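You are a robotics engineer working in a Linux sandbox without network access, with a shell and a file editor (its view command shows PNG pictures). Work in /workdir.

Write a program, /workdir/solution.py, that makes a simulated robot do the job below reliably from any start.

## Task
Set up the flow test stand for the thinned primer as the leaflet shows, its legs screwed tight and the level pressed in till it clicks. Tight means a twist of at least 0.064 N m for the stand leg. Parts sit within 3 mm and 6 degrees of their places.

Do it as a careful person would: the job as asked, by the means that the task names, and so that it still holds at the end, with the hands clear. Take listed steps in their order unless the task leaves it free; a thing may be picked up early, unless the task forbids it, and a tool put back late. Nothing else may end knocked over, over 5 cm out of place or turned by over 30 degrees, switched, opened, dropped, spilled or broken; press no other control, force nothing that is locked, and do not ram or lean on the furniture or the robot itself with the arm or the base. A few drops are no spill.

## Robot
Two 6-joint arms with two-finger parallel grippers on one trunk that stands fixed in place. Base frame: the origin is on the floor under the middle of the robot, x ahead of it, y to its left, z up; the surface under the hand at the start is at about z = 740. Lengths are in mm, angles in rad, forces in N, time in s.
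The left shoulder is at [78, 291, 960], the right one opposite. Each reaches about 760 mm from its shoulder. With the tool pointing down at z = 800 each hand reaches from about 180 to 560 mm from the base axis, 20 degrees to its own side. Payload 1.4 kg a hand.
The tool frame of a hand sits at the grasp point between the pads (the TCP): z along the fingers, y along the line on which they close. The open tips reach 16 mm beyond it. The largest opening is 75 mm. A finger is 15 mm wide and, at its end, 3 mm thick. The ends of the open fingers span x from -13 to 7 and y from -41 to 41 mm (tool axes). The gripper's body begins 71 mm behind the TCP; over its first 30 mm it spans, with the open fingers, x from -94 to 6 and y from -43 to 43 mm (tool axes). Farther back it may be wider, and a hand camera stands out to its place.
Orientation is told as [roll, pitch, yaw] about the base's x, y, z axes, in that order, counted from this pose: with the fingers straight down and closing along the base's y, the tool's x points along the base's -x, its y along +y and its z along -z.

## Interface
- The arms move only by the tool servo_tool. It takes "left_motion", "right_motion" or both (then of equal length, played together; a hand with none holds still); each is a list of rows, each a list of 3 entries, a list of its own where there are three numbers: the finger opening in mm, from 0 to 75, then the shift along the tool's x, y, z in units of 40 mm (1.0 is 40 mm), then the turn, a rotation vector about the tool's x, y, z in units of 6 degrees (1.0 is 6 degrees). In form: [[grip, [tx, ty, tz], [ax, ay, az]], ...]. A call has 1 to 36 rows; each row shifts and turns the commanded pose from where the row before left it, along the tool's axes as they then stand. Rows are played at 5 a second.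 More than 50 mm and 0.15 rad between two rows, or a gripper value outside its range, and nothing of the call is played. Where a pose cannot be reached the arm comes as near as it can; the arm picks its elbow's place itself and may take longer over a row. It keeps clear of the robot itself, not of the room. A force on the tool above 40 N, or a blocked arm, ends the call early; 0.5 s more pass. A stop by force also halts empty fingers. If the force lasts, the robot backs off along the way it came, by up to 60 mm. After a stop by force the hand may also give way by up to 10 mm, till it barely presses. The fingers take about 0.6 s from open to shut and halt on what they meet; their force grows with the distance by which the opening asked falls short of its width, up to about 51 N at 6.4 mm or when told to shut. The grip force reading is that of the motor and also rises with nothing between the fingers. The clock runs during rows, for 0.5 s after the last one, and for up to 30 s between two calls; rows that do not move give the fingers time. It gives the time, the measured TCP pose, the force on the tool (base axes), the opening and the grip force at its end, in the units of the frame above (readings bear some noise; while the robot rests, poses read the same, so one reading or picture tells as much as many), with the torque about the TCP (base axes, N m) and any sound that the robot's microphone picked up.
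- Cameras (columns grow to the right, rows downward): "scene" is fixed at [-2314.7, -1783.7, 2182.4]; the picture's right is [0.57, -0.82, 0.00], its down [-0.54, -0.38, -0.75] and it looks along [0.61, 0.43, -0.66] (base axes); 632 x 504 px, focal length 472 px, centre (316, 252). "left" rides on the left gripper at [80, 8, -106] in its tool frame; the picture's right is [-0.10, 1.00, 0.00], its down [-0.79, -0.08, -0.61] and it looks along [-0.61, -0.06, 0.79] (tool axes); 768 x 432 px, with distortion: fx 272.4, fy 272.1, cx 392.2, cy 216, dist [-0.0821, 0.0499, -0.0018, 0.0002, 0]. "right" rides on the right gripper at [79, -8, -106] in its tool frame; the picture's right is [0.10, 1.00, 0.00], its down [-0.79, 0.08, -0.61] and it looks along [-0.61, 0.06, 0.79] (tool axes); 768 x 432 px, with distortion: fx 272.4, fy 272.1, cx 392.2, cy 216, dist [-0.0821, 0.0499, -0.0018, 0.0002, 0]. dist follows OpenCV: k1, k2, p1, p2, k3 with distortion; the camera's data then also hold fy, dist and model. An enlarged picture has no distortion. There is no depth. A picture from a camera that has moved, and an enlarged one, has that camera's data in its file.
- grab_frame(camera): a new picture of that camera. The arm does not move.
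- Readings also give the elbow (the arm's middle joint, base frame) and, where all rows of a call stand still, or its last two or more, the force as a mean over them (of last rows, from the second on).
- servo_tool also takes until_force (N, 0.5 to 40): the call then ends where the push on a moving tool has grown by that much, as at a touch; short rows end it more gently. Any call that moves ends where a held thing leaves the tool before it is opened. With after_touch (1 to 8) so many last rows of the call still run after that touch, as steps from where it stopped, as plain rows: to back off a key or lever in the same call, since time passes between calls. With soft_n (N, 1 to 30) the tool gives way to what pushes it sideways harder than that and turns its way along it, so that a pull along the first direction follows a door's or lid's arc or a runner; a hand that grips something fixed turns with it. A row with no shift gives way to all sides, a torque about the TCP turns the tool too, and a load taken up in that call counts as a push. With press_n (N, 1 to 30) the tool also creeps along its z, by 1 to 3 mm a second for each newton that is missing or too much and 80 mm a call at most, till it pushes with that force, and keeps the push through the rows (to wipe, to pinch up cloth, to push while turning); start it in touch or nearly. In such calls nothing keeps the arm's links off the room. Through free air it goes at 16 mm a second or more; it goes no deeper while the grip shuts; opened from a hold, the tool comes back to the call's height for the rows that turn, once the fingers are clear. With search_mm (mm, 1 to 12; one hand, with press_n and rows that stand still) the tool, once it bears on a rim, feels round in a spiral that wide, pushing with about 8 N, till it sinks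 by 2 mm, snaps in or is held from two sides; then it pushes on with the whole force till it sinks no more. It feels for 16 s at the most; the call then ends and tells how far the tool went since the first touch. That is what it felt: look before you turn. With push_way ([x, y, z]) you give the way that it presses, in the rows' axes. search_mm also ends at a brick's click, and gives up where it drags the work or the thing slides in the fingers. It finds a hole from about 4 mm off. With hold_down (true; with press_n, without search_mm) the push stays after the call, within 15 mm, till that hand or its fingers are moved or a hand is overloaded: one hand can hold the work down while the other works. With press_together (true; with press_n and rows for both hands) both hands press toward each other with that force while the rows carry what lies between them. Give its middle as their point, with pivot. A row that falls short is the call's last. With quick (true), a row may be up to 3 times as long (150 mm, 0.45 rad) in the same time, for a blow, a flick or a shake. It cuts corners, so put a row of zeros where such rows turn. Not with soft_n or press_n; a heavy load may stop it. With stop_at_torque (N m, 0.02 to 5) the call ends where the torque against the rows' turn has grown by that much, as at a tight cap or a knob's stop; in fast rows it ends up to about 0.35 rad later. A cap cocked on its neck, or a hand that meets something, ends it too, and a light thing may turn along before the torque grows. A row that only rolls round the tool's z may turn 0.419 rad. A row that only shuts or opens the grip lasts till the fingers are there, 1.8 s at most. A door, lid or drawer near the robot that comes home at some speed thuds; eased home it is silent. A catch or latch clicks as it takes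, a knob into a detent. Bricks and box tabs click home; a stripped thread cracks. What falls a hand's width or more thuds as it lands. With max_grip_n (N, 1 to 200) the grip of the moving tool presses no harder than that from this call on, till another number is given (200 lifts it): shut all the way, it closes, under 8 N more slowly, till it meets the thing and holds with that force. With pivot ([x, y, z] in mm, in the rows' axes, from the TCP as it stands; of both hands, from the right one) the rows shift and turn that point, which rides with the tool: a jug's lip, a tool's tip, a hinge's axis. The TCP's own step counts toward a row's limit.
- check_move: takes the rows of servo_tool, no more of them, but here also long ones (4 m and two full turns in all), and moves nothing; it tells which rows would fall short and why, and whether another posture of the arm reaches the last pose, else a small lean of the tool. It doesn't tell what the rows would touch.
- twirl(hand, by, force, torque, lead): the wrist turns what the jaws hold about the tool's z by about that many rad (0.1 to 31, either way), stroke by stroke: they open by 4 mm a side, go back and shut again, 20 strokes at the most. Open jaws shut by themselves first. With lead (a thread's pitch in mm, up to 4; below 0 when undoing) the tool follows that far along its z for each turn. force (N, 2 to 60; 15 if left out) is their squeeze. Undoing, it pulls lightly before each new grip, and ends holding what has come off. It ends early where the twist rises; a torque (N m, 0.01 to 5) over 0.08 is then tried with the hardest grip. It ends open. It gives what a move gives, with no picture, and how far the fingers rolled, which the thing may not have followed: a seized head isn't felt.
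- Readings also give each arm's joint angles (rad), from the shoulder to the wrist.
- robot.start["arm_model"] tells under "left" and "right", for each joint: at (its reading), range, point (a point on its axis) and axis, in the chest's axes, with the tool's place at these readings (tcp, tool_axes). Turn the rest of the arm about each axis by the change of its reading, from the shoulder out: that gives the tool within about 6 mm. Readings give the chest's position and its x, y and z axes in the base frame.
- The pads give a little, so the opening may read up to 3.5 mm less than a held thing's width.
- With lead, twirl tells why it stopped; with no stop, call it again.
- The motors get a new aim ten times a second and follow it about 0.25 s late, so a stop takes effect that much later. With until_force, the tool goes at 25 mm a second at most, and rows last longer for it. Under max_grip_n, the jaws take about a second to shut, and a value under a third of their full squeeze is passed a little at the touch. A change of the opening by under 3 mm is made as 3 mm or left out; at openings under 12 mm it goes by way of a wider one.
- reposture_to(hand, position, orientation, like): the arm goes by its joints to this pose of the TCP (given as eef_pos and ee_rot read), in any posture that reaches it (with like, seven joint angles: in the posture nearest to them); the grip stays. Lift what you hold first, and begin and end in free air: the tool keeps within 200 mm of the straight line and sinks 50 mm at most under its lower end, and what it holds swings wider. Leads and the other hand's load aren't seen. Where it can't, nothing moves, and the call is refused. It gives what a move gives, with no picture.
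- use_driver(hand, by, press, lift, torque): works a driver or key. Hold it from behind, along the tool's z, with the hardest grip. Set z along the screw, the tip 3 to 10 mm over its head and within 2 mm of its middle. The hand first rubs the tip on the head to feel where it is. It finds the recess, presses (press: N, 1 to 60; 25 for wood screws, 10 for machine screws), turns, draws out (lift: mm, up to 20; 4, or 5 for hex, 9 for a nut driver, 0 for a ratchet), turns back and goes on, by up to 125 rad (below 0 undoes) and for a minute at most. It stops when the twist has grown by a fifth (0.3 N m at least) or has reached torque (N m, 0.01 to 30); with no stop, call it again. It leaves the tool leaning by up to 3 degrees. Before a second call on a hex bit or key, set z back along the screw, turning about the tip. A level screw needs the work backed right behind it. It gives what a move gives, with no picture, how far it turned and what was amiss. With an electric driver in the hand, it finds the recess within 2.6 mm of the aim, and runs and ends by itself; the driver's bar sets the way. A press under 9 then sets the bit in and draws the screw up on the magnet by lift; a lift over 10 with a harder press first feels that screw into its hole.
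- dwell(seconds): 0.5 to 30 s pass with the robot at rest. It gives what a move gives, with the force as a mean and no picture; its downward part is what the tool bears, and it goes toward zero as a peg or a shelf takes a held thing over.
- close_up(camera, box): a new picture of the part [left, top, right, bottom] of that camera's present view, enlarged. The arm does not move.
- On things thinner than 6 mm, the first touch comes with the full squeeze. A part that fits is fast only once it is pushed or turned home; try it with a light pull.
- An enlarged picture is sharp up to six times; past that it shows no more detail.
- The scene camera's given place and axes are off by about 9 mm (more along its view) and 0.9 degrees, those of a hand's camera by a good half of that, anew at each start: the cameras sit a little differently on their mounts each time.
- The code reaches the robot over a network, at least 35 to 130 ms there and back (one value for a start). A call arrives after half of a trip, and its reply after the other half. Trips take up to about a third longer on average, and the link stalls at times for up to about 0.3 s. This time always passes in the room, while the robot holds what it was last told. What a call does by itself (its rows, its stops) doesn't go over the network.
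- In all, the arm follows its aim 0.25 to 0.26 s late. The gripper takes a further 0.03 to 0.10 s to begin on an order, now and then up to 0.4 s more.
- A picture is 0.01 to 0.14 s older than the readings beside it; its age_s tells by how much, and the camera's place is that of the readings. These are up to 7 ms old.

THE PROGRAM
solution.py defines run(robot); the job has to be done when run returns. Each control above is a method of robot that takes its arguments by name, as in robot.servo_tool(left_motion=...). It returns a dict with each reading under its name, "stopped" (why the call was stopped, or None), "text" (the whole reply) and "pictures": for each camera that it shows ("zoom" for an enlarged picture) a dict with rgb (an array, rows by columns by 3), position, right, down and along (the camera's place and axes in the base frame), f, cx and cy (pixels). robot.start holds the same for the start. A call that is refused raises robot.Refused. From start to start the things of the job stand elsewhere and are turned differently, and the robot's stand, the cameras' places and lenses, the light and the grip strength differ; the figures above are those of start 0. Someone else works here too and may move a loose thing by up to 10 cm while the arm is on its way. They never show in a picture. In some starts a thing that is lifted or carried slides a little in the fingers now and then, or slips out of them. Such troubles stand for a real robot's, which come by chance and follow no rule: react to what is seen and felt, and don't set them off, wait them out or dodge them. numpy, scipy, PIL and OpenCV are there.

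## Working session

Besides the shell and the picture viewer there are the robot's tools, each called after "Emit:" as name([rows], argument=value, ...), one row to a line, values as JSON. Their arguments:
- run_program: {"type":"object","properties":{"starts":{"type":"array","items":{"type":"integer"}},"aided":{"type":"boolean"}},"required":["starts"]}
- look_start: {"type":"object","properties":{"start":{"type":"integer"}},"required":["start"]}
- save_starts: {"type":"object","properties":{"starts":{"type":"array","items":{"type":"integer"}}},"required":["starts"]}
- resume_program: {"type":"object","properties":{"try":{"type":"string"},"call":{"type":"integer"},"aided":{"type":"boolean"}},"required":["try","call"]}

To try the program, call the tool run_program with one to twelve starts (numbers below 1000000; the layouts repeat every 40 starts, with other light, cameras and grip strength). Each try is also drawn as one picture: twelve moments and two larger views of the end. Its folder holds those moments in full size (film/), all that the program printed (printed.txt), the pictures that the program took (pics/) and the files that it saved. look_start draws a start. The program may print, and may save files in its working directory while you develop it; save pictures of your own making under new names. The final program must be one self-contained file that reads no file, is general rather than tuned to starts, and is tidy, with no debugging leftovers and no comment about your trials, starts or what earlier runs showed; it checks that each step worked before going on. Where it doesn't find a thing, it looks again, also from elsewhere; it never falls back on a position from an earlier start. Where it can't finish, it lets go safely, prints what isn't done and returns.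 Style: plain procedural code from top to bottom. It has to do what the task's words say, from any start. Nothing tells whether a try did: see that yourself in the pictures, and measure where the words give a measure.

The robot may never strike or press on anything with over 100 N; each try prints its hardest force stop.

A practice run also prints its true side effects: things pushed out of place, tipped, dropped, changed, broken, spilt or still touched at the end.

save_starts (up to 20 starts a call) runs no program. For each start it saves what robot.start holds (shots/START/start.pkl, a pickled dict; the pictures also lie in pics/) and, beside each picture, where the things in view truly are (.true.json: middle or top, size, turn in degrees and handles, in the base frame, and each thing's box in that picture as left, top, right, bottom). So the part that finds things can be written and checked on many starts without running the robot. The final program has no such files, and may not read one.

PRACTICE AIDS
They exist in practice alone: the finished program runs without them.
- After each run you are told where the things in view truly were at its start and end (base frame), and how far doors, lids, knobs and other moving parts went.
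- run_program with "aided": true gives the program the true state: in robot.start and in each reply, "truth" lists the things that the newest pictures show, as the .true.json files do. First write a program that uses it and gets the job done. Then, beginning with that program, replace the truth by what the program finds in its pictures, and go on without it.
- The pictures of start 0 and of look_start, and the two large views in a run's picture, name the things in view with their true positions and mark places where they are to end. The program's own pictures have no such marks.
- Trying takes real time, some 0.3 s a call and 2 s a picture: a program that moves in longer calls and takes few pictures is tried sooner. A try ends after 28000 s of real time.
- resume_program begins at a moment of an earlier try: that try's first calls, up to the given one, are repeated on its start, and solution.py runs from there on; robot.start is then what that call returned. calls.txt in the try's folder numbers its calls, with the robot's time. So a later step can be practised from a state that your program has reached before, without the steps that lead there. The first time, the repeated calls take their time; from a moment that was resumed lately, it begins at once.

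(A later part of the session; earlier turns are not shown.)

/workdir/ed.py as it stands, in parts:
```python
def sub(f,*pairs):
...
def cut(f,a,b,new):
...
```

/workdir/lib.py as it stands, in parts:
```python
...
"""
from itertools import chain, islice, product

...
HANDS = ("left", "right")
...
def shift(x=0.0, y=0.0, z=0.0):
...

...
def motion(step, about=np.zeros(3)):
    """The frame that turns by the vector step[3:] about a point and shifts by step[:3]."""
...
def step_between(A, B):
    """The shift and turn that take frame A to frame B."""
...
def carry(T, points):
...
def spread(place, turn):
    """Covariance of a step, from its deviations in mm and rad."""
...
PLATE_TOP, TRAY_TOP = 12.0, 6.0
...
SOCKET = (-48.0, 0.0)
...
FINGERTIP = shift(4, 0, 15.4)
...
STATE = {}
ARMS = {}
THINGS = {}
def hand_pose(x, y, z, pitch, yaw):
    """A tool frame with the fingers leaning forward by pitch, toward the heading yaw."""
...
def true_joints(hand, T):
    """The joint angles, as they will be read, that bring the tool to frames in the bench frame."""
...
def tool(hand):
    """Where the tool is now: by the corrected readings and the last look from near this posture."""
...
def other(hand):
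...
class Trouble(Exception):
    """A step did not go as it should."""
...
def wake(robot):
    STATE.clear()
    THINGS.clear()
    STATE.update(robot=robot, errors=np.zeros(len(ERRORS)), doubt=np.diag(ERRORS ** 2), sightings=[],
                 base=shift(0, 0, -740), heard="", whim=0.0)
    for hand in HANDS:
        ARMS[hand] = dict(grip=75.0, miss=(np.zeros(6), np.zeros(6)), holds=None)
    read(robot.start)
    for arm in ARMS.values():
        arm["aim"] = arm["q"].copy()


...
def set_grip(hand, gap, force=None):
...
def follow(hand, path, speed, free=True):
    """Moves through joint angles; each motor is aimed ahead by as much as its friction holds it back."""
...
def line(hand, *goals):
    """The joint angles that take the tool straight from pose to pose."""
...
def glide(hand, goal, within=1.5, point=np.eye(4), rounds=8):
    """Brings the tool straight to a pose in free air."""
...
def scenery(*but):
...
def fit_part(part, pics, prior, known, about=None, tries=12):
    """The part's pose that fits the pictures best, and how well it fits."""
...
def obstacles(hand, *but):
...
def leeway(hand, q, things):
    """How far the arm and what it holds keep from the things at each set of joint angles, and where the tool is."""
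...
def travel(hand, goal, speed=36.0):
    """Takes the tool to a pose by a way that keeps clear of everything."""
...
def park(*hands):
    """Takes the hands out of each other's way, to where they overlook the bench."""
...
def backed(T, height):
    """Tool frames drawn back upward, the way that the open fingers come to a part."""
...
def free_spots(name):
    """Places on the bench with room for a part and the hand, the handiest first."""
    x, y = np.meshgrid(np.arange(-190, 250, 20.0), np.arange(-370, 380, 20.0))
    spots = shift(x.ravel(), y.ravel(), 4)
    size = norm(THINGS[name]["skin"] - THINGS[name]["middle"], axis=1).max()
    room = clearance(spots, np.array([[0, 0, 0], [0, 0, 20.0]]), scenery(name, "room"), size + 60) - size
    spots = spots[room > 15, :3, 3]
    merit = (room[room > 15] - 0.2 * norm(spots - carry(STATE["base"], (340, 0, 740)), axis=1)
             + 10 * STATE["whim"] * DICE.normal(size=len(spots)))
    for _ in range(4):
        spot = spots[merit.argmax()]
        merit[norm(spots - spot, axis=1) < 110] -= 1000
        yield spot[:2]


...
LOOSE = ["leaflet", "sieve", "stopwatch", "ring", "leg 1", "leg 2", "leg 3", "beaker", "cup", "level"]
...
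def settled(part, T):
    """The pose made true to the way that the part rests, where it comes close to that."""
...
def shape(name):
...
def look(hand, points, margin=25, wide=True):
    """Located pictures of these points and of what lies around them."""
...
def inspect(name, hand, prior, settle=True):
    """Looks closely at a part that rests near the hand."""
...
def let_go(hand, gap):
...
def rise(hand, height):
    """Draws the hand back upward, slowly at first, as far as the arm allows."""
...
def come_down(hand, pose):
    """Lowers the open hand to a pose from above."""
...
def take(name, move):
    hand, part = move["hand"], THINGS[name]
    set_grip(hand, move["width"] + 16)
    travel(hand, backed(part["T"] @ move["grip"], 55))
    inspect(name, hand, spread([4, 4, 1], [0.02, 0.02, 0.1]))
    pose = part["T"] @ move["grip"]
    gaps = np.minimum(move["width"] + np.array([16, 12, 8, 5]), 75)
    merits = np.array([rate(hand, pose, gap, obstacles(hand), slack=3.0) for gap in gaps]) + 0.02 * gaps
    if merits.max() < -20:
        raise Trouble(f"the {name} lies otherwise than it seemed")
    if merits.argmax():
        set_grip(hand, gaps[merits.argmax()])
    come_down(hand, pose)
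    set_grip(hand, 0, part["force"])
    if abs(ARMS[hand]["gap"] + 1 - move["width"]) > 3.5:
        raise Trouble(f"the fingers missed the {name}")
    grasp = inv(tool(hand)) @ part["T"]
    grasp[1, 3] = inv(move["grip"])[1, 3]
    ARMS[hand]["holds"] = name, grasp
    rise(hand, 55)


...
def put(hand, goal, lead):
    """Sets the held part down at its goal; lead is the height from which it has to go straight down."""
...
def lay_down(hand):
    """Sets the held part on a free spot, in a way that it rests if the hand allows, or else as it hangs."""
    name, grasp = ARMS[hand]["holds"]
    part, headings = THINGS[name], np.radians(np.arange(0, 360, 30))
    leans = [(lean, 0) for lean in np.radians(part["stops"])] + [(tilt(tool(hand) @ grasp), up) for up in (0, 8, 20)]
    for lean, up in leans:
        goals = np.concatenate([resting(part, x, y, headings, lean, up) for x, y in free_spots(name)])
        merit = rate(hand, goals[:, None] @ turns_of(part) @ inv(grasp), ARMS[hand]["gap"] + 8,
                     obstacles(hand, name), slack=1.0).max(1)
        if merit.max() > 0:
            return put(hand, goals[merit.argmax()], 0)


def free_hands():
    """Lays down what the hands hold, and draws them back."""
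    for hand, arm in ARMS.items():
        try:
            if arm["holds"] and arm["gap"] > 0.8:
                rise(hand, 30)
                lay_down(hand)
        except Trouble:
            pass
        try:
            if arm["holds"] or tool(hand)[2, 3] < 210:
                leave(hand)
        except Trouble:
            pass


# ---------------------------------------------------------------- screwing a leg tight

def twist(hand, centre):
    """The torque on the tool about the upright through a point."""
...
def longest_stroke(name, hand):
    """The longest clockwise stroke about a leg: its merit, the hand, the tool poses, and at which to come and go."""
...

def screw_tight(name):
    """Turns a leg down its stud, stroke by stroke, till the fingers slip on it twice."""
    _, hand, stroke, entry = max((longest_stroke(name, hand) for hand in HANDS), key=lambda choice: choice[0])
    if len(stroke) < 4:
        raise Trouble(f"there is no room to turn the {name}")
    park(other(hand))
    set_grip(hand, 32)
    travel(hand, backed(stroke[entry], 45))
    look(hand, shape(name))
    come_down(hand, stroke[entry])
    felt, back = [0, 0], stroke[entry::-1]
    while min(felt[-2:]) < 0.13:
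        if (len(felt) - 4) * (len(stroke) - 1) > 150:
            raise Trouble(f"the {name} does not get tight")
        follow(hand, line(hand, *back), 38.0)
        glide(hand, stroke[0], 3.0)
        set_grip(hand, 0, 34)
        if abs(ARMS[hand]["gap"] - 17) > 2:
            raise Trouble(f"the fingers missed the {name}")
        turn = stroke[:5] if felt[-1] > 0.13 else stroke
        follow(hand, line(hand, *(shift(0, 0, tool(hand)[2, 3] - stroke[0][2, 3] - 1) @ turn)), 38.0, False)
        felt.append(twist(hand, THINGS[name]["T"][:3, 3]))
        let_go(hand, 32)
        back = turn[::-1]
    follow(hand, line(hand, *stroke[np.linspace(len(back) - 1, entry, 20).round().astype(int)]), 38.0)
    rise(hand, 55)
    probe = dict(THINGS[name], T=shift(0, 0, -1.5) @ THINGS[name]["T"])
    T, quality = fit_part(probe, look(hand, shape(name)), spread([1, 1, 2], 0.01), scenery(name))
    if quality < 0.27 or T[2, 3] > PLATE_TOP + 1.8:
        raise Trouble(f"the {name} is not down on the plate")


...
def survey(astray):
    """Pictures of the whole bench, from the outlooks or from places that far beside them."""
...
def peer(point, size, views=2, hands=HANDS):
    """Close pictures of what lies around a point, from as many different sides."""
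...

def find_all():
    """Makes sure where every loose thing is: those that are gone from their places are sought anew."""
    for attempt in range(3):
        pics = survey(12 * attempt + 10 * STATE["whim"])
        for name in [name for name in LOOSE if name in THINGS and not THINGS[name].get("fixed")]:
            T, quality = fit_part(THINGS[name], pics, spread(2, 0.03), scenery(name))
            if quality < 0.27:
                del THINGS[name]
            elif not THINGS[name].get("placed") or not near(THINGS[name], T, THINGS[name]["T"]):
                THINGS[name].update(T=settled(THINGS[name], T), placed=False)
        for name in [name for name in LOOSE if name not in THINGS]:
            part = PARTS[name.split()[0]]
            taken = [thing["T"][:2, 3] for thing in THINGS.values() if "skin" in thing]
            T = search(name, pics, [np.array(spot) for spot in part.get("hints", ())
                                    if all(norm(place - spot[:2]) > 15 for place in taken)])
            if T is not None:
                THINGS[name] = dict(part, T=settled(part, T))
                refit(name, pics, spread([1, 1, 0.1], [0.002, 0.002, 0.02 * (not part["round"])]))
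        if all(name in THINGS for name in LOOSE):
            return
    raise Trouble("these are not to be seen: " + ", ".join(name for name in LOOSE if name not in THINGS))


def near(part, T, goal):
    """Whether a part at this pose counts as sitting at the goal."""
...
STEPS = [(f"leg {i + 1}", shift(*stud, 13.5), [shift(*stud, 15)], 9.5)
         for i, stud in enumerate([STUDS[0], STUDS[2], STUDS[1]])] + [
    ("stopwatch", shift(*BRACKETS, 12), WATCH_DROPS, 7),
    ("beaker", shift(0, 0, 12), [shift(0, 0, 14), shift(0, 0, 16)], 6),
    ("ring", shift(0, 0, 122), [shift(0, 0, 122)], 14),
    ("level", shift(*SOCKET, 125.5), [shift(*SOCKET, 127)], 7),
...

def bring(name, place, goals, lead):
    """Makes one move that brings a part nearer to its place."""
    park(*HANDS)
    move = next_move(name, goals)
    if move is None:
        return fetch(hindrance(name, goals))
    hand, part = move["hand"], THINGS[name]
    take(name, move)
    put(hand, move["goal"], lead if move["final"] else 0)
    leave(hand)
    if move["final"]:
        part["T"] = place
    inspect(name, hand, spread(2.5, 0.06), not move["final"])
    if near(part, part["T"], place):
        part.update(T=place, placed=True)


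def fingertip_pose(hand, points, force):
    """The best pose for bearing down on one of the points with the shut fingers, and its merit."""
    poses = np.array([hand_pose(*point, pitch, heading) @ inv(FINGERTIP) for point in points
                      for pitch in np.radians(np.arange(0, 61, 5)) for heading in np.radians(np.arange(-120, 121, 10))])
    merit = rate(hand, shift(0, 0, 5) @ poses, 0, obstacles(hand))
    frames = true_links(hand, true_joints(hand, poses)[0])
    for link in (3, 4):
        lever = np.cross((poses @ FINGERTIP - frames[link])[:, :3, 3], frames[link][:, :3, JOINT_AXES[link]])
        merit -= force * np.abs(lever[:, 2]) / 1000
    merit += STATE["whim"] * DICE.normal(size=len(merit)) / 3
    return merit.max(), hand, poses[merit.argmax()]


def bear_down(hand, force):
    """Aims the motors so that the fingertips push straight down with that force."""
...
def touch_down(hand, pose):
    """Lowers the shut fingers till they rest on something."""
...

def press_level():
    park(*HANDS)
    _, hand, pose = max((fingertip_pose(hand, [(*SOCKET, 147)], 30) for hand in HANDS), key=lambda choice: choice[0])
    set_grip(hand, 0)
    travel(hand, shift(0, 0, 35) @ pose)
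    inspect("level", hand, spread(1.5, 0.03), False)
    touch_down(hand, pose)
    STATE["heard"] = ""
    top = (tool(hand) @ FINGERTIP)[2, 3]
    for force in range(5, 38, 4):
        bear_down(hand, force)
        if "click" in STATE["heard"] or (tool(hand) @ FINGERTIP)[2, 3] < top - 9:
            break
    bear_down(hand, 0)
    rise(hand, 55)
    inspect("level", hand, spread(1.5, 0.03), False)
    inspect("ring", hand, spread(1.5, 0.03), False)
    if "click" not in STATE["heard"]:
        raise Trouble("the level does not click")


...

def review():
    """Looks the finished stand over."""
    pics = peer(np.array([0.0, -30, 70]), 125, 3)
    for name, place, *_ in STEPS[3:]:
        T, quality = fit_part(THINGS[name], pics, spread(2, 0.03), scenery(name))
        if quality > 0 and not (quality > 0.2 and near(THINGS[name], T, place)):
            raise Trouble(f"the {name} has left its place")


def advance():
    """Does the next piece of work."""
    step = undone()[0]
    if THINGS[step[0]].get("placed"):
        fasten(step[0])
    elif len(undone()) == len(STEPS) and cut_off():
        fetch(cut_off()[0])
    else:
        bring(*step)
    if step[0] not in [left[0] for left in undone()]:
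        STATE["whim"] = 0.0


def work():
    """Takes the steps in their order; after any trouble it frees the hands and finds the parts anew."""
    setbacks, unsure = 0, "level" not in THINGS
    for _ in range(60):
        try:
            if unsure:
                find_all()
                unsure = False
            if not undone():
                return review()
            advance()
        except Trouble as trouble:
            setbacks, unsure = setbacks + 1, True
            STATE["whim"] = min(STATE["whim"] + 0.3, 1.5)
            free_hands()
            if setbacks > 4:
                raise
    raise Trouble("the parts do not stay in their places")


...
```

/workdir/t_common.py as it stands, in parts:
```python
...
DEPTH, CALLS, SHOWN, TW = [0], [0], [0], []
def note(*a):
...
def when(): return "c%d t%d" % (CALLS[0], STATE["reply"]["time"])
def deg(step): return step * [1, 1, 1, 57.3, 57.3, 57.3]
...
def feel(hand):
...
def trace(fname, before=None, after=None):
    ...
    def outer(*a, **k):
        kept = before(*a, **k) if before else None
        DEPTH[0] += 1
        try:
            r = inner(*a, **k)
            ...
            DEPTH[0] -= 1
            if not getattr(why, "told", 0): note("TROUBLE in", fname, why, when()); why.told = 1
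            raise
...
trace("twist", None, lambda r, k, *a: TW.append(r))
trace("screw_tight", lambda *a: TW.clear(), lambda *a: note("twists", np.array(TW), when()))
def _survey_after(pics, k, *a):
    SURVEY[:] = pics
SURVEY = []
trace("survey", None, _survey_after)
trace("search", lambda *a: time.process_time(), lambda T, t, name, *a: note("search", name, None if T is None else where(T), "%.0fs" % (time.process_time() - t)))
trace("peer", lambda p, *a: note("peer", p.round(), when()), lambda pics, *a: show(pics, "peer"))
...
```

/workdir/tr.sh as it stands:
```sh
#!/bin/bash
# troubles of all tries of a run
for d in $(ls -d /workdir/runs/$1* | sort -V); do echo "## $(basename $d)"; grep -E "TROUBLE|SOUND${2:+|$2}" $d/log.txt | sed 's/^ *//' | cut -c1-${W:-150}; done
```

```bash
cd /workdir; python3 - <<'E'
from ed import *
f='src/70_handling.py'
cut(f,'def screw_tight(name):','    probe = dict(','''def screw_tight(name):
    """Turns a leg down its stud, stroke by stroke, till the fingers keep slipping on it under a firm twist."""
    _, hand, stroke, entry = max((longest_stroke(name, hand) for hand in HANDS), key=lambda choice: choice[0])
    if len(stroke) < 4:
        raise Trouble(f"there is no room to turn the {name}")
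    park(other(hand))
    set_grip(hand, 32)
    travel(hand, backed(stroke[entry], 45))
    look(hand, shape(name))
    come_down(hand, stroke[entry])
    at, turned_by, felt, firm = entry, 0, 0.0, 0.0
    while firm < 0.16 and turned_by < 1800:
        follow(hand, line(hand, *stroke[at::-1]), 38.0)
        glide(hand, stroke[0], 3.0)
        set_grip(hand, 0, 34)
        at = 0
        if abs(ARMS[hand]["gap"] - 17) > 2:
            let_go(hand, 32)
            break
        at = min(len(stroke), 5 if felt > 0.085 else 99) - 1
        follow(hand, line(hand, *(shift(0, 0, tool(hand)[2, 3] - stroke[0][2, 3] - 1) @ stroke[:at + 1])), 38.0, False)
        felt = twist(hand, THINGS[name]["T"][:3, 3])
        turned_by, firm = turned_by + 10 * at, max(firm + min(felt - 0.06, 0.1), 0)
        let_go(hand, 32)
    follow(hand, line(hand, *stroke[np.linspace(at, entry, 20).round().astype(int)]), 38.0)
    rise(hand, 55)
    if firm < 0.16:
        raise Trouble(f"the {name} does not get tight")
''')
cut(f,'def free_hands():','# ---------------------------------------------------------------- screwing','''def back_out(hand):
    """Draws the open hand out of a tight place, step by step the way that gives it the most room."""
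    steps = np.array([motion(np.r_[6 * np.array(way), turn]) for way in product((-1, 0, 1), repeat=3)
                      for turn in np.r_[np.zeros((1, 3)), 0.04 * np.eye(3), -0.04 * np.eye(3)]])
    things, way = obstacles(hand), [tool(hand)]
    while len(way) < 25:
        tries = way[-1] @ steps
        q, room = true_joints(hand, tries)
        least, places = leeway(hand, q, things)
        best = np.argmax(least + 3 * np.minimum(least - 2, 0) + places @ (0.6 * Z - 0.3 * way[-1][:3, 2])
                         + 200 * np.minimum(room - 0.08, 0))
        way.append(tries[best])
        if least[best] > 28:
            break
    follow(hand, line(hand, *way[1:]), 7.0)


def free_hands():
    """Lays down what the hands hold, and draws them back."""
    for hand, arm in ARMS.items():
        with suppress(Trouble):
            if arm["holds"] and arm["gap"] > 0.8:
                rise(hand, 60)
                lay_down(hand)
        with suppress(Trouble):
            if arm["holds"] or leeway(hand, arm["q"][None], obstacles(hand))[0][0] < 25:
                let_go(hand, arm["gap"] + 9)
                back_out(hand)


''')
sub(f,'''            return put(hand, goals[merit.argmax()], 0)
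''','''            return put(hand, goals[merit.argmax()], 0)
    raise Trouble(f"there is no room to set the {name} down")
''','    for _ in range(4):\n        hover','    for _ in range(6):\n        hover',
'''    hand, part = move["hand"], THINGS[name]
    set_grip(hand, move["width"] + 16)
''','''    hand, part = move["hand"], THINGS[name]
    STATE["heard"] = ""
    set_grip(hand, move["width"] + 16)
''')
sub('src/10_geometry.py','from itertools','from contextlib import suppress\nfrom itertools')
sub('src/40_driving.py','heard="", whim','heard="", fast=set(), whim')
f='src/80_job.py'
cut(f,'def press_level():','def review():','''def snapped():
    return "snap" in STATE["heard"] or "click" in STATE["heard"]


def press_level():
    """Bears down on the level with the fingertips, harder and harder, till it is heard to snap in."""
    park(*HANDS)
    merit, hand, pose = max((fingertip_pose(hand, (*SOCKET, 147)) for hand in HANDS), key=lambda choice: choice[0])
    if merit < -50:
        raise Trouble("no hand can press on the level")
    set_grip(hand, 0)
    travel(hand, shift(0, 0, 35) @ pose)
    inspect("level", hand, spread(1.5, 0.03), False)
    touch_down(hand, pose)
    top, force = (tool(hand) @ FINGERTIP)[2, 3], 1
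    while not snapped() and force < 37 and top - (tool(hand) @ FINGERTIP)[2, 3] < 10 + 0.4 * force:
        force += 4
        bear_down(hand, force)
    for force in range(force - 5, -1, -4):
        bear_down(hand, force)
    rise(hand, 55)
    if not snapped():
        raise Trouble("the level does not click")
    STATE["fast"].add("level")
    for name, place, *_ in STEPS[5:7]:
        inspect(name, hand, spread(1.5, 0.03), False)
        THINGS[name]["placed"] = near(THINGS[name], THINGS[name]["T"], place)


def fasten(name):
    """Screws a leg tight, or presses the level in."""
    if name != "level":
        screw_tight(name)
        THINGS[name].update(T=shift(*THINGS[name]["T"][:2, 3], PLATE_TOP), fixed=True)
    elif not snapped():
        press_level()
    STATE["fast"].add(name)


def undone():
    """The steps that are still to do."""
    def done(name):
        return THINGS.get(name, {}).get("placed") and (name in STATE["fast"] or not name.startswith(("leg", "level")))

    return [step for step in STEPS if not done(step[0])]


''')
sub(f,'''    if near(part, part["T"], place):
        part.update(T=place, placed=True)
''','',
'''def fingertip_pose(hand, points, force):
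    """The best pose for bearing down on one of the points with the shut fingers, and its merit."""
    poses = np.array([hand_pose(*point, pitch, heading) @ inv(FINGERTIP) for point in points
''','''def fingertip_pose(hand, point):
    """The best pose for bearing down on a point with the shut fingers, and its merit."""
    poses = np.array([hand_pose(*point, pitch, heading) @ inv(FINGERTIP)
''','merit -= force * np.abs(lever[:, 2]) / 1000','merit -= 0.03 * np.abs(lever[:, 2])',
'''    step = undone()[0]
    if THINGS[step[0]].get("placed"):
        fasten(step[0])
''','''    name, place, goals, lead = undone()[0]
    part = THINGS[name]
    if part.get("placed"):
        fasten(name)
    elif near(part, part["T"], place):
        part.update(T=place, placed=True)
''','''        bring(*step)
    if step[0] not in [left[0] for left in undone()]:''','''        bring(name, place, goals, lead)
    if name not in [step[0] for step in undone()]:''','setbacks > 4','setbacks > 10','range(60)','range(120)')
f='src/72_looking.py'
cut(f,'def find_all():','        for name in [name for name in LOOSE if name not in THINGS]:','''def confirm(name, pics):
    """Makes sure that a part is still where it was, and forgets it if it is gone."""
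    part = THINGS[name]
    T, quality = fit_part(part, pics, spread(2, 0.03), scenery(name))
    if part.get("placed") and not (quality > 0.27 and near(part, T, part["T"])):
        close = peer(carry(part["T"], part["middle"])[0], part["size"] + 10)
        T, quality = fit_part(part, close, spread(2, 0.03), scenery(name))
    if quality < 0.27:
        del THINGS[name]
    elif not (part.get("placed") and near(part, T, part["T"])):
        part.update(T=settled(part, T), placed=False)


def find_all():
    """Makes sure where every loose thing is: those that are gone from their places are sought anew."""
    for attempt in range(3):
        pics = survey(12 * attempt + 10 * STATE["whim"])
        for name in [name for name in LOOSE if name in THINGS and not THINGS[name].get("fixed")]:
            confirm(name, pics)
''')
sub('t_common.py','''    SURVEY[:] = pics
''','''    SURVEY[:] = pics
    if "level" in THINGS or "ring" in THINGS:
        pickle.dump(([{k: v for k, v in pic.items() if isinstance(k, str) and k not in ("tones", "plain")} for pic in pics], {n: (t["T"].copy(), t.get("fixed"), t.get("placed")) for n, t in THINGS.items()}, {h: ARMS[h]["lens"] for h in HANDS}), open("survey_%d.pkl" % CALLS[0], "wb"))
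''','''trace("screw_tight", lambda *a: TW.clear(), lambda *a: note("twists", np.array(TW), when()))''',
'''trace("screw_tight", lambda *a: TW.clear(), lambda *a: (note("twists", np.array(TW), when()), TW.clear()))
trace("tuck", None, lambda r, k, hand, goal: note("tuck", deg(step_between(goal, tool(hand) @ ARMS[hand]["holds"][1])).round(1), feel(hand)))
trace("back_out", lambda hand: tool(hand), lambda r, T, hand: note("back_out", hand, deg(step_between(T, tool(hand))).round(), leeway(hand, ARMS[hand]["q"][None], obstacles(hand))[0]))
trace("confirm", None, lambda r, k, name, pics: name in THINGS or note("gone:", name))''',
'''note("TROUBLE in", fname, why, when())''','''note("TROUBLE in", fname, why, when(), np.array(TW) if TW else "")''')
E
python3 build.py t_common.py; python3 -m pyflakes lib.py 2>&1 | head; grep -n "range(6)" lib.py
```

```text
python3.13: No module named pyflakes
1463:    for _ in range(6):
```

Emit:
run_program(starts=[0,1,2,3,4,8,10,11])

```text
start 0: the program ran to its end; ended at 3403 s after 1834 calls; force stops 0; side effects: none; picture: runs/041_start0/film.png
truly, at the start (base frame, mm): catch beaker middle [367.0, 371.0, 770.0], turned -125.0 degrees; cup ring middle [490.0, 190.0, 763.0], turned -90.0 degrees; flow cup middle [520.0, -171.0, 773.0], turned 72.0 degrees; paint sieve middle [406.0, -295.0, 758.0], turned 61.0 degrees; stopwatch middle [369.0, -47.0, 749.0], turned 68.0 degrees; stand leg middle [330.0, 240.0, 808.0], turned -90.0 degrees; stand leg middle [330.0, 190.0, 808.0], turned -90.0 degrees; stand leg middle [330.0, 140.0, 808.0], turned -90.0 degrees; bubble level middle [270.0, -86.0, 750.0], turned 101.0 degrees; air cap middle [400.0, -455.0, 767.0], turned -90.0 degrees; nozzle seal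 middle [325.0, -460.0, 757.0], turned -90.0 degrees
truly, at the end (base frame, mm): catch beaker middle [367.0, 371.0, 770.0], turned -125.0 degrees; cup ring middle [490.0, 190.0, 763.0], turned -90.0 degrees; flow cup middle [520.0, -171.0, 773.0], turned 72.0 degrees; paint sieve middle [406.0, -295.0, 758.0], turned 61.0 degrees; stopwatch middle [369.0, -47.0, 749.0], turned 68.0 degrees; stand leg middle [330.0, 240.0, 808.0], turned -90.0 degrees; stand leg middle [330.0, 190.0, 808.0], turned -90.0 degrees; stand leg middle [517.0, 16.0, 814.0], turned -88.0 degrees; bubble level middle [270.0, -86.0, 750.0], turned 101.0 degrees; leaflet middle [715.0, 95.0, 873.0], turned -98.0 degrees; nozzle seal middle [325.0, -460.0, 757.0], turned -90.0 degrees; air cap middle [400.0, -455.0, 767.0], turned -90.0 degrees; valve stem middle [325.0, -530.0, 773.0], turned -90.0 degrees; air filter middle [485.0, -475.0, 767.0], turned -90.0 degrees; air baffle middle [400.0, -525.0, 752.0], turned -90.0 degrees; valve spring middle [325.0, -595.0, 764.0], turned -90.0 degrees
Stopped, because these are not to be seen: leg 1. Not done: leg 1, leg 2, leg 3, stopwatch, beaker, ring, level, cup, sieve.

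start 1: the program ran to its end; ended at 1215 s after 715 calls; force stops 0; side effects: none; picture: runs/041_start1/film.png
truly, at the start (base frame, mm): catch beaker middle [409.0, 86.0, 770.0], turned -124.0 degrees; cup ring middle [540.0, 240.0, 763.0], turned -90.0 degrees; flow cup middle [561.0, -113.0, 773.0], turned -45.0 degrees; paint sieve middle [392.0, -133.0, 758.0], turned -163.0 degrees; stopwatch middle [415.0, -14.0, 749.0], turned -115.0 degrees; stand leg middle [380.0, 290.0, 808.0], turned -90.0 degrees; stand leg middle [380.0, 240.0, 808.0], turned -90.0 degrees; stand leg middle [380.0, 190.0, 808.0], turned -90.0 degrees; bubble level middle [314.0, -125.0, 750.0], turned 109.0 degrees; nozzle seal middle [375.0, -410.0, 757.0], turned -90.0 degrees; air cap middle [450.0, -405.0, 767.0], turned -90.0 degrees
truly, at the end (base frame, mm): catch beaker middle [529.0, 50.0, 782.0], turned -156.0 degrees; cup ring middle [531.0, 50.0, 868.0], turned -90.0 degrees; flow cup middle [531.0, 51.0, 853.0], turned -30.0 degrees; paint sieve middle [532.0, 51.0, 888.0], turned 166.0 degrees; stopwatch middle [535.0, -55.0, 761.0], turned -89.0 degrees; stand leg middle [507.0, 99.0, 814.0], turned -120.0 degrees; stand leg middle [507.0, 1.0, 814.0], turned -106.0 degrees; stand leg middle [584.0, 50.0, 814.0], turned -105.0 degrees; bubble level middle [483.0, 50.0, 875.0], turned 124.0 degrees; nozzle seal middle [375.0, -410.0, 757.0], turned -90.0 degrees; air cap middle [450.0, -405.0, 767.0], turned -90.0 degrees; valve stem middle [375.0, -480.0, 773.0], turned -90.0 degrees; air baffle middle [450.0, -475.0, 752.0], turned -90.0 degrees; valve spring middle [375.0, -545.0, 764.0], turned -90.0 degrees; air filter middle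 [535.0, -425.0, 767.0], turned -90.0 degrees; paint nozzle middle [450.0, -545.0, 767.0], turned -90.0 degrees

start 2: the program ran to its end; ended at 1318 s after 796 calls; force stops 0; side effects: none; picture: runs/041_start2/film.png
truly, at the start (base frame, mm): catch beaker middle [458.0, 52.0, 770.0], turned 4.0 degrees; cup ring middle [590.0, 190.0, 763.0], turned -90.0 degrees; flow cup middle [419.0, -327.0, 773.0], turned 55.0 degrees; paint sieve middle [658.0, -314.0, 754.0], turned -165.0 degrees; stopwatch middle [415.0, -101.0, 749.0], turned 35.0 degrees; stand leg middle [430.0, 240.0, 808.0], turned -90.0 degrees; stand leg middle [430.0, 190.0, 808.0], turned -90.0 degrees; stand leg middle [430.0, 140.0, 808.0], turned -90.0 degrees; bubble level middle [501.0, -235.0, 756.0], turned 82.0 degrees; nozzle seal middle [425.0, -460.0, 757.0], turned -90.0 degrees; air cap middle [500.0, -455.0, 767.0], turned -90.0 degrees; valve stem middle [425.0, -530.0, 773.0], turned -90.0 degrees; air filter middle [585.0, -475.0, 767.0], turned -90.0 degrees; air baffle middle [500.0, -525.0, 752.0], turned -90.0 degrees; valve spring middle [425.0, -595.0, 764.0], turned -90.0 degrees; paint nozzle middle [500.0, -595.0, 767.0], turned -90.0 degrees
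truly, at the end (base frame, mm): catch beaker middle [580.0, 1.0, 782.0], turned 3.0 degrees; cup ring middle [581.0, 0.0, 868.0], turned -90.0 degrees; flow cup middle [580.0, 1.0, 853.0], turned 85.0 degrees; paint sieve middle [580.0, 1.0, 888.0], turned -165.0 degrees; stopwatch middle [585.0, -105.0, 761.0], turned -89.0 degrees; stand leg middle [557.0, 49.0, 814.0], turned -105.0 degrees; stand leg middle [557.0, -49.0, 814.0], turned -105.0 degrees; stand leg middle [634.0, 0.0, 814.0], turned -120.0 degrees; bubble level middle [533.0, 0.0, 875.0], turned 142.0 degrees; nozzle seal middle [425.0, -460.0, 757.0], turned -90.0 degrees; air cap middle [500.0, -455.0, 767.0], turned -90.0 degrees; valve stem middle [425.0, -530.0, 773.0], turned -90.0 degrees; air baffle middle [500.0, -525.0, 752.0], turned -90.0 degrees

start 3: the program ran to its end; ended at 1280 s after 738 calls; force stops 0; side effects: none; picture: runs/041_start3/film.png
truly, at the start (base frame, mm): catch beaker middle [486.0, 419.0, 770.0], turned 40.0 degrees; cup ring middle [540.0, 290.0, 763.0], turned -90.0 degrees; flow cup middle [418.0, 71.0, 773.0], turned -90.0 degrees; paint sieve middle [328.0, 24.0, 754.0], turned -66.0 degrees; stopwatch middle [412.0, 158.0, 749.0], turned 124.0 degrees; stand leg middle [380.0, 340.0, 808.0], turned -90.0 degrees; stand leg middle [380.0, 290.0, 808.0], turned -90.0 degrees; stand leg middle [380.0, 240.0, 808.0], turned -90.0 degrees; bubble level middle [386.0, -59.0, 750.0], turned -37.0 degrees; nozzle seal middle [375.0, -360.0, 757.0], turned -90.0 degrees; air cap middle [450.0, -355.0, 767.0], turned -90.0 degrees
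truly, at the end (base frame, mm): catch beaker middle [529.0, 101.0, 782.0], turned -51.0 degrees; cup ring middle [531.0, 100.0, 868.0], turned -90.0 degrees; flow cup middle [531.0, 100.0, 853.0], turned -125.0 degrees; paint sieve middle [532.0, 99.0, 888.0], turned -7.0 degrees; stopwatch middle [536.0, -6.0, 761.0], turned -90.0 degrees; stand leg middle [507.0, 149.0, 814.0], turned -105.0 degrees; stand leg middle [507.0, 51.0, 814.0], turned -120.0 degrees; stand leg middle [584.0, 100.0, 814.0], turned -90.0 degrees; bubble level middle [483.0, 100.0, 875.0], turned 6.0 degrees; nozzle seal middle [375.0, -360.0, 757.0], turned -90.0 degrees; valve stem middle [375.0, -430.0, 773.0], turned -90.0 degrees; air cap middle [450.0, -355.0, 767.0], turned -90.0 degrees; air baffle middle [450.0, -425.0, 752.0], turned -90.0 degrees; valve spring middle [375.0, -495.0, 764.0], turned -90.0 degrees; air filter middle [535.0, -375.0, 767.0], turned -90.0 degrees; paint nozzle middle [450.0, -495.0, 767.0], turned -90.0 degrees

start 4: the program ran to its end; ended at 1452 s after 871 calls; force stops 0; side effects: none; picture: runs/041_start4/film.png
truly, at the start (base frame, mm): catch beaker middle [376.0, 54.0, 770.0], turned -168.0 degrees; cup ring middle [590.0, 190.0, 763.0], turned -90.0 degrees; flow cup middle [503.0, -125.0, 773.0], turned 0.0 degrees; paint sieve middle [482.0, 35.0, 754.0], turned -5.0 degrees; stopwatch middle [414.0, -149.0, 749.0], turned -75.0 degrees; stand leg middle [430.0, 240.0, 808.0], turned -90.0 degrees; stand leg middle [430.0, 190.0, 808.0], turned -90.0 degrees; stand leg middle [430.0, 140.0, 808.0], turned -90.0 degrees; bubble level middle [510.0, -238.0, 757.0], turned 120.0 degrees; nozzle seal middle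 [425.0, -460.0, 757.0], turned -90.0 degrees; air cap middle [500.0, -455.0, 767.0], turned -90.0 degrees; valve stem middle [425.0, -530.0, 773.0], turned -90.0 degrees; air baffle middle [500.0, -525.0, 752.0], turned -90.0 degrees; air filter middle [585.0, -475.0, 767.0], turned -90.0 degrees; valve spring middle [425.0, -595.0, 764.0], turned -90.0 degrees
truly, at the end (base frame, mm): catch beaker middle [581.0, 0.0, 782.0], turned 158.0 degrees; cup ring middle [581.0, 0.0, 868.0], turned -90.0 degrees; flow cup middle [581.0, 0.0, 853.0], turned 12.0 degrees; paint sieve middle [581.0, 0.0, 888.0], turned -6.0 degrees; stopwatch middle [585.0, -105.0, 761.0], turned -89.0 degrees; stand leg middle [557.0, 49.0, 814.0], turned -105.0 degrees; stand leg middle [557.0, -49.0, 814.0], turned -105.0 degrees; stand leg middle [634.0, 0.0, 814.0], turned -89.0 degrees; bubble level middle [533.0, 0.0, 875.0], turned -87.0 degrees; nozzle seal middle [425.0, -460.0, 757.0], turned -90.0 degrees; air cap middle [500.0, -455.0, 767.0], turned -90.0 degrees; valve stem middle [425.0, -530.0, 773.0], turned -90.0 degrees; air baffle middle [500.0, -525.0, 752.0], turned -90.0 degrees; valve spring middle [425.0, -595.0, 764.0], turned -90.0 degrees

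start 8: the program ran to its end; ended at 1152 s after 670 calls; force stops 0; side effects: none; picture: runs/041_start8/film.png
truly, at the start (base frame, mm): catch beaker middle [351.0, 127.0, 770.0], turned 111.0 degrees; cup ring middle [540.0, 290.0, 763.0], turned -90.0 degrees; flow cup middle [351.0, -228.0, 766.0], turned 134.0 degrees; paint sieve middle [473.0, -250.0, 754.0], turned -107.0 degrees; stopwatch middle [399.0, 37.0, 749.0], turned 176.0 degrees; stand leg middle [380.0, 340.0, 808.0], turned -90.0 degrees; stand leg middle [380.0, 290.0, 808.0], turned -90.0 degrees; stand leg middle [380.0, 240.0, 808.0], turned -90.0 degrees; bubble level middle [361.0, -36.0, 750.0], turned -27.0 degrees; nozzle seal middle [375.0, -360.0, 757.0], turned -90.0 degrees; air cap middle [450.0, -355.0, 767.0], turned -90.0 degrees; valve stem middle [375.0, -430.0, 773.0], turned -90.0 degrees; air filter middle [535.0, -375.0, 767.0], turned -90.0 degrees; air baffle middle [450.0, -425.0, 752.0], turned -90.0 degrees; valve spring middle [375.0, -495.0, 764.0], turned -90.0 degrees
truly, at the end (base frame, mm): catch beaker middle [529.0, 100.0, 782.0], turned 65.0 degrees; cup ring middle [531.0, 100.0, 868.0], turned -90.0 degrees; flow cup middle [531.0, 101.0, 853.0], turned -154.0 degrees; paint sieve middle [531.0, 101.0, 888.0], turned -61.0 degrees; stopwatch middle [534.0, -5.0, 761.0], turned -90.0 degrees; stand leg middle [507.0, 149.0, 814.0], turned -120.0 degrees; stand leg middle [507.0, 51.0, 814.0], turned -120.0 degrees; stand leg middle [584.0, 100.0, 814.0], turned -90.0 degrees; bubble level middle [483.0, 100.0, 875.0], turned 19.0 degrees; nozzle seal middle [375.0, -360.0, 757.0], turned -90.0 degrees; valve stem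 middle [375.0, -430.0, 773.0], turned -90.0 degrees; air cap middle [450.0, -355.0, 767.0], turned -90.0 degrees; air baffle middle [450.0, -425.0, 752.0], turned -90.0 degrees; valve spring middle [375.0, -495.0, 764.0], turned -90.0 degrees; air filter middle [535.0, -375.0, 767.0], turned -90.0 degrees; paint nozzle middle [450.0, -495.0, 767.0], turned -90.0 degrees

start 10: the program ran to its end; ended at 1008 s after 584 calls; force stops 0; side effects: none; picture: runs/041_start10/film.png
truly, at the start (base frame, mm): catch beaker middle [516.0, 459.0, 770.0], turned -90.0 degrees; cup ring middle [490.0, 290.0, 763.0], turned -90.0 degrees; flow cup middle [578.0, -242.0, 773.0], turned -107.0 degrees; paint sieve middle [439.0, -263.0, 754.0], turned 15.0 degrees; stopwatch middle [313.0, 34.0, 749.0], turned 33.0 degrees; stand leg middle [330.0, 340.0, 808.0], turned -90.0 degrees; stand leg middle [330.0, 290.0, 808.0], turned -90.0 degrees; stand leg middle [330.0, 240.0, 808.0], turned -90.0 degrees; bubble level middle [608.0, 12.0, 750.0], turned -21.0 degrees; nozzle seal middle [325.0, -360.0, 757.0], turned -90.0 degrees; air cap middle [400.0, -355.0, 767.0], turned -90.0 degrees; leaflet middle [746.0, 146.0, 873.0], turned -92.0 degrees; valve stem middle [325.0, -430.0, 773.0], turned -90.0 degrees
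truly, at the end (base frame, mm): catch beaker middle [481.0, 100.0, 782.0], turned 165.0 degrees; cup ring middle [481.0, 101.0, 868.0], turned -90.0 degrees; flow cup middle [481.0, 101.0, 853.0], turned -62.0 degrees; paint sieve middle [480.0, 101.0, 888.0], turned 75.0 degrees; stopwatch middle [485.0, -5.0, 761.0], turned -90.0 degrees; stand leg middle [457.0, 149.0, 814.0], turned -120.0 degrees; stand leg middle [457.0, 51.0, 814.0], turned -120.0 degrees; stand leg middle [534.0, 100.0, 814.0], turned -105.0 degrees; bubble level middle [433.0, 101.0, 875.0], turned 8.0 degrees; nozzle seal middle [325.0, -360.0, 757.0], turned -90.0 degrees; air cap middle [400.0, -355.0, 767.0], turned -90.0 degrees; valve stem middle [325.0, -430.0, 773.0], turned -90.0 degrees; air baffle middle [400.0, -425.0, 752.0], turned -90.0 degrees; valve spring middle [325.0, -495.0, 764.0], turned -90.0 degrees; air filter middle [485.0, -375.0, 767.0], turned -90.0 degrees; paint nozzle middle [400.0, -495.0, 767.0], turned -90.0 degrees

start 11: the program ran to its end; ended at 1367 s after 818 calls; force stops 0; side effects: none; picture: runs/041_start11/film.png
truly, at the start (base frame, mm): catch beaker middle [288.0, -51.0, 770.0], turned 84.0 degrees; cup ring middle [440.0, 290.0, 763.0], turned -90.0 degrees; flow cup middle [283.0, -219.0, 773.0], turned 117.0 degrees; paint sieve middle [247.0, 147.0, 754.0], turned -165.0 degrees; stopwatch middle [298.0, 39.0, 749.0], turned 86.0 degrees; stand leg middle [280.0, 340.0, 808.0], turned -90.0 degrees; stand leg middle [280.0, 290.0, 808.0], turned -90.0 degrees; stand leg middle [280.0, 240.0, 808.0], turned -90.0 degrees; bubble level middle [223.0, -29.0, 750.0], turned -147.0 degrees; air cap middle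 [350.0, -355.0, 767.0], turned -90.0 degrees; nozzle seal middle [275.0, -360.0, 757.0], turned -90.0 degrees; valve stem middle [275.0, -430.0, 773.0], turned -90.0 degrees; air filter middle [435.0, -375.0, 767.0], turned -90.0 degrees; air baffle middle [350.0, -425.0, 752.0], turned -90.0 degrees; valve spring middle [275.0, -495.0, 764.0], turned -90.0 degrees; paint nozzle middle [350.0, -495.0, 767.0], turned -90.0 degrees
truly, at the end (base frame, mm): catch beaker middle [430.0, 99.0, 782.0], turned 69.0 degrees; cup ring middle [431.0, 100.0, 868.0], turned -90.0 degrees; flow cup middle [431.0, 100.0, 853.0], turned 147.0 degrees; paint sieve middle [431.0, 99.0, 888.0], turned -105.0 degrees; stopwatch middle [434.0, -4.0, 761.0], turned -90.0 degrees; stand leg middle [407.0, 149.0, 814.0], turned -135.0 degrees; stand leg middle [407.0, 51.0, 814.0], turned -120.0 degrees; stand leg middle [484.0, 100.0, 814.0], turned -105.0 degrees; bubble level middle [383.0, 100.0, 875.0], turned 33.0 degrees; nozzle seal middle [275.0, -360.0, 757.0], turned -90.0 degrees; air cap middle [350.0, -355.0, 767.0], turned -90.0 degrees; valve stem middle [275.0, -430.0, 773.0], turned -90.0 degrees; air baffle middle [350.0, -425.0, 752.0], turned -90.0 degrees; air filter middle [435.0, -375.0, 767.0], turned -90.0 degrees; valve spring middle [275.0, -495.0, 764.0], turned -90.0 degrees; paint nozzle middle [350.0, -495.0, 767.0], turned -90.0 degrees
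```

```bash
cd /workdir; cp -r src src_v41; ./tr.sh 041 "tuck|gone:|back_out"; W=170 ./lg 041_start0 | head -60
```

```text
## 041_start0
TROUBLE in travel the left arm was stopped: stopped in row 12 (left hand): the held thing left the tool; the commanded pose is now the measured one c4
gone: leg 1
TROUBLE in find_all these are not to be seen: leg 1 c227 t398 
TROUBLE in find_all these are not to be seen: leg 1 c407 t720 
TROUBLE in find_all these are not to be seen: leg 1 c585 t1040 
TROUBLE in find_all these are not to be seen: leg 1 c767 t1366 
TROUBLE in find_all these are not to be seen: leg 1 c945 t1691 
TROUBLE in find_all these are not to be seen: leg 1 c1125 t2033 
TROUBLE in find_all these are not to be seen: leg 1 c1301 t2368 
TROUBLE in find_all these are not to be seen: leg 1 c1479 t2710 
TROUBLE in find_all these are not to be seen: leg 1 c1656 t3054 
TROUBLE in find_all these are not to be seen: leg 1 c1834 t3403 
## 041_start1
TROUBLE in travel the left arm finds no free way c368 t715 
back_out left [ 2. -4. 46. 5. -2. -3.] [30.]
tuck [-0.2 0.9 -1.5 0.8 0.6 0.2] F [-2.6 2.2 0.5] M [-0.03 0.01 0.09] lean [ -5. 12. -6. -12. -6. 5.] gap 43.6 21N
SOUND snap snap c596
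## 041_start2
tuck [ 0.3 1. -2. 0.3 -0.6 0. ] F [-1.3 0.2 -0.3] M [-0.01 -0.05 -0.03] lean [-5. 4. 7. 10. -6. -7.] gap 59.6 25N
SOUND snap snap c651
## 041_start3
tuck [1. 1.6 1.1 0.4 0.4 0.3] F [-0.1 1.1 -0.5] M [ 0.04 0.06 -0.05] lean [ 0. 16. 5. -22. 2. -4.] gap 43.1 21N
SOUND snap snap c627
## 041_start4
tuck [-0.4 1.7 -0.4 0.1 0.3 0.2] F [-1.4 0.1 -0.5] M [0. 0. 0.] lean [ -7. 11. 9. -14. 1. -9.] gap 43.3 23N
SOUND snap snap c678
TROUBLE in take the fingers missed the cup c705 t1221 
back_out left [ 1. -5. 43. -2. 5. -4.] [30.]
gone: cup
## 041_start8
tuck [ 0.8 -0.1 2.3 -0.1 -0.1 0. ] F [0.7 1.1 0.6] M [ 0.01 0.02 -0.06] lean [ -7. 8. 13. -10. 7. -14.] gap 43.4 21N
TROUBLE in take the fingers missed the stopwatch c367 t713 
back_out right [-11. 10. 44. 3. -5. -2.] [29.32]
SOUND snap snap c523
TROUBLE in take the right arm was stopped: stopped in row 5 (right hand): the held thing left the tool; the commanded pose is now the measured one c59
## 041_start10
tuck [ 1.5 -1.2 -1. -0.7 -0.9 -0. ] F [ 2.7 -1.7 2.1] M [0.02 0.09 0.02] lean [-1. 8. 6. 15. 7. -1.] gap 59.4 22N
SOUND snap snap c456
## 041_start11
tuck [ 2.6 -2.7 1. -0.7 -1.1 -0. ] F [-0.1 0.3 0.8] M [ 0.03 -0.02 -0.03] lean [-1. 7. 15. 11. 3. -2.] gap 59.5 23N
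tuck [ 0.2 -1.4 2.4 -1. -0.2 0.1] F [ 1.7 -1.8 2.8] M [-0.02 0.13 -0.03] lean [-1. 8. 19. -5. 4. 4.] gap 43.5 21N
SOUND snap snap c530
TROUBLE in take the fingers missed the sieve c610 t1050 
back_out left [16. -9. 29. -3. 1. -1.] [30.]
TROUBLE in take the fingers missed the sieve c653 t1116 
back_out left [ 13. -11. 29. -6. -3. -1.] [30.]
TROUBLE in take the fingers missed the sieve c697 t1181 
back_out left [ 11. -11. 34. -6. -4. -2.] [29.76]
TROUBLE in take the fingers missed the sieve c741 t1248 
back_out left [17. -7. 30. -4. -5. 0.] [29.82]
/workdir/runs/041_start0
find_bearings c0 t0
find_all c8 t7
 search leaflet (235.1 94.8 -0.6 t3 h-8) 1s
 search sieve (-73.8 -291.9 4.2 t12 h-105) 1s
 search stopwatch (-111.5 -47.2 0.3 t1 h158) 2s
 search ring (9.7 189.9 17.6 t0 h0) 1s
 search leg 1 (-150.0 140.2 5.9 t0 h0) 1s
 search leg 2 (-150.3 190.3 6.1 t0 h0) 0s
 search leg 3 (-150.2 240.0 6.6 t0 h-0) 0s
 search beaker (-112.8 369.9 3.1 t0 h-0) 4s
 search cup (40.2 -170.8 -0.0 t0 h-0) 2s
 search level (-209.6 -85.8 0.9 t1 h0) 2s
placed: []
== checkpoint found c30 t32
  take leg 1 left 18 p29 h-29 grip at [ -4. 3. 108.] final c32 t57
   inspect leg 1 [0.67 0.65] (-149.6 139.7 5.9 t0 h-0) moved [ 0.4 -0.4 -0. -0.1 -0.1 -0. ] pic 2
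  took F [ 0.3 -0.5 -1.4] M [-0.01 0.04 -0.02] lean [ -2. -12. -10. 7. 5. 1.] gap 17.1 30N
   put (54.0 0.0 15.0 t0 h0) p29 h-30 c45 t77
   TROUBLE in travel the left arm was stopped: stopped in row 12 (left hand): the held thing left the tool; the commanded pose is now the measured one c46 t80 
free_hands c46 t80
find_all c46 t80
 gone: leg 1
  peer [142. 85. 11.] c68 t107
  peer [-150. 140. 68.] c78 t133
  peer [146. 156. 12.] c88 t152
  peer [134. 0. 12.] c97 t166
 search leg 1 None 18s
  peer [142. 87. 12.] c129 t215
  peer [-150. 140. 68.] c139 t240
  peer [146. 156. 12.] c149 t259
  peer [134. 12. 12.] c158 t274
 search leg 1 None 18s
  peer [-150. 140. 68.] c188 t321
  peer [134. 72. 12.] c199 t350
  peer [146. 144. 12.] c208 t364
  peer [122. -24. 12.] c217 t379
 search leg 1 None 18s
TROUBLE in find_all these are not to be seen: leg 1 c227 t398 
free_hands c227 t398
find_all c227 t398
  peer [178. 219. 8.] c249 t428
  peer [143. 86. 11.] c259 t455
  peer [-150. 140. 68.] c268 t470
  peer [134. 12. 12.] c278 t488
 search leg 1 None 19s
  peer [143. 86. 10.] c310 t539
  peer [-150. 140. 68.] c320 t566
  peer [146. 156. 12.] c330 t585
  peer [134. 12. 12.] c339 t599
 search leg 1 None 19s
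  peer [-150. 140. 68.] c369 t648
  peer [134. 60. 12.] c380 t677
  peer [158. 180. 12.] c389 t691
  peer [122. -36. 12.] c398 t706
 search leg 1 None 17s
TROUBLE in find_all these are not to be seen: leg 1 c407 t720 
free_hands c407 t720
find_all c407 t720
  peer [178. 218. 9.] c429 t753
```

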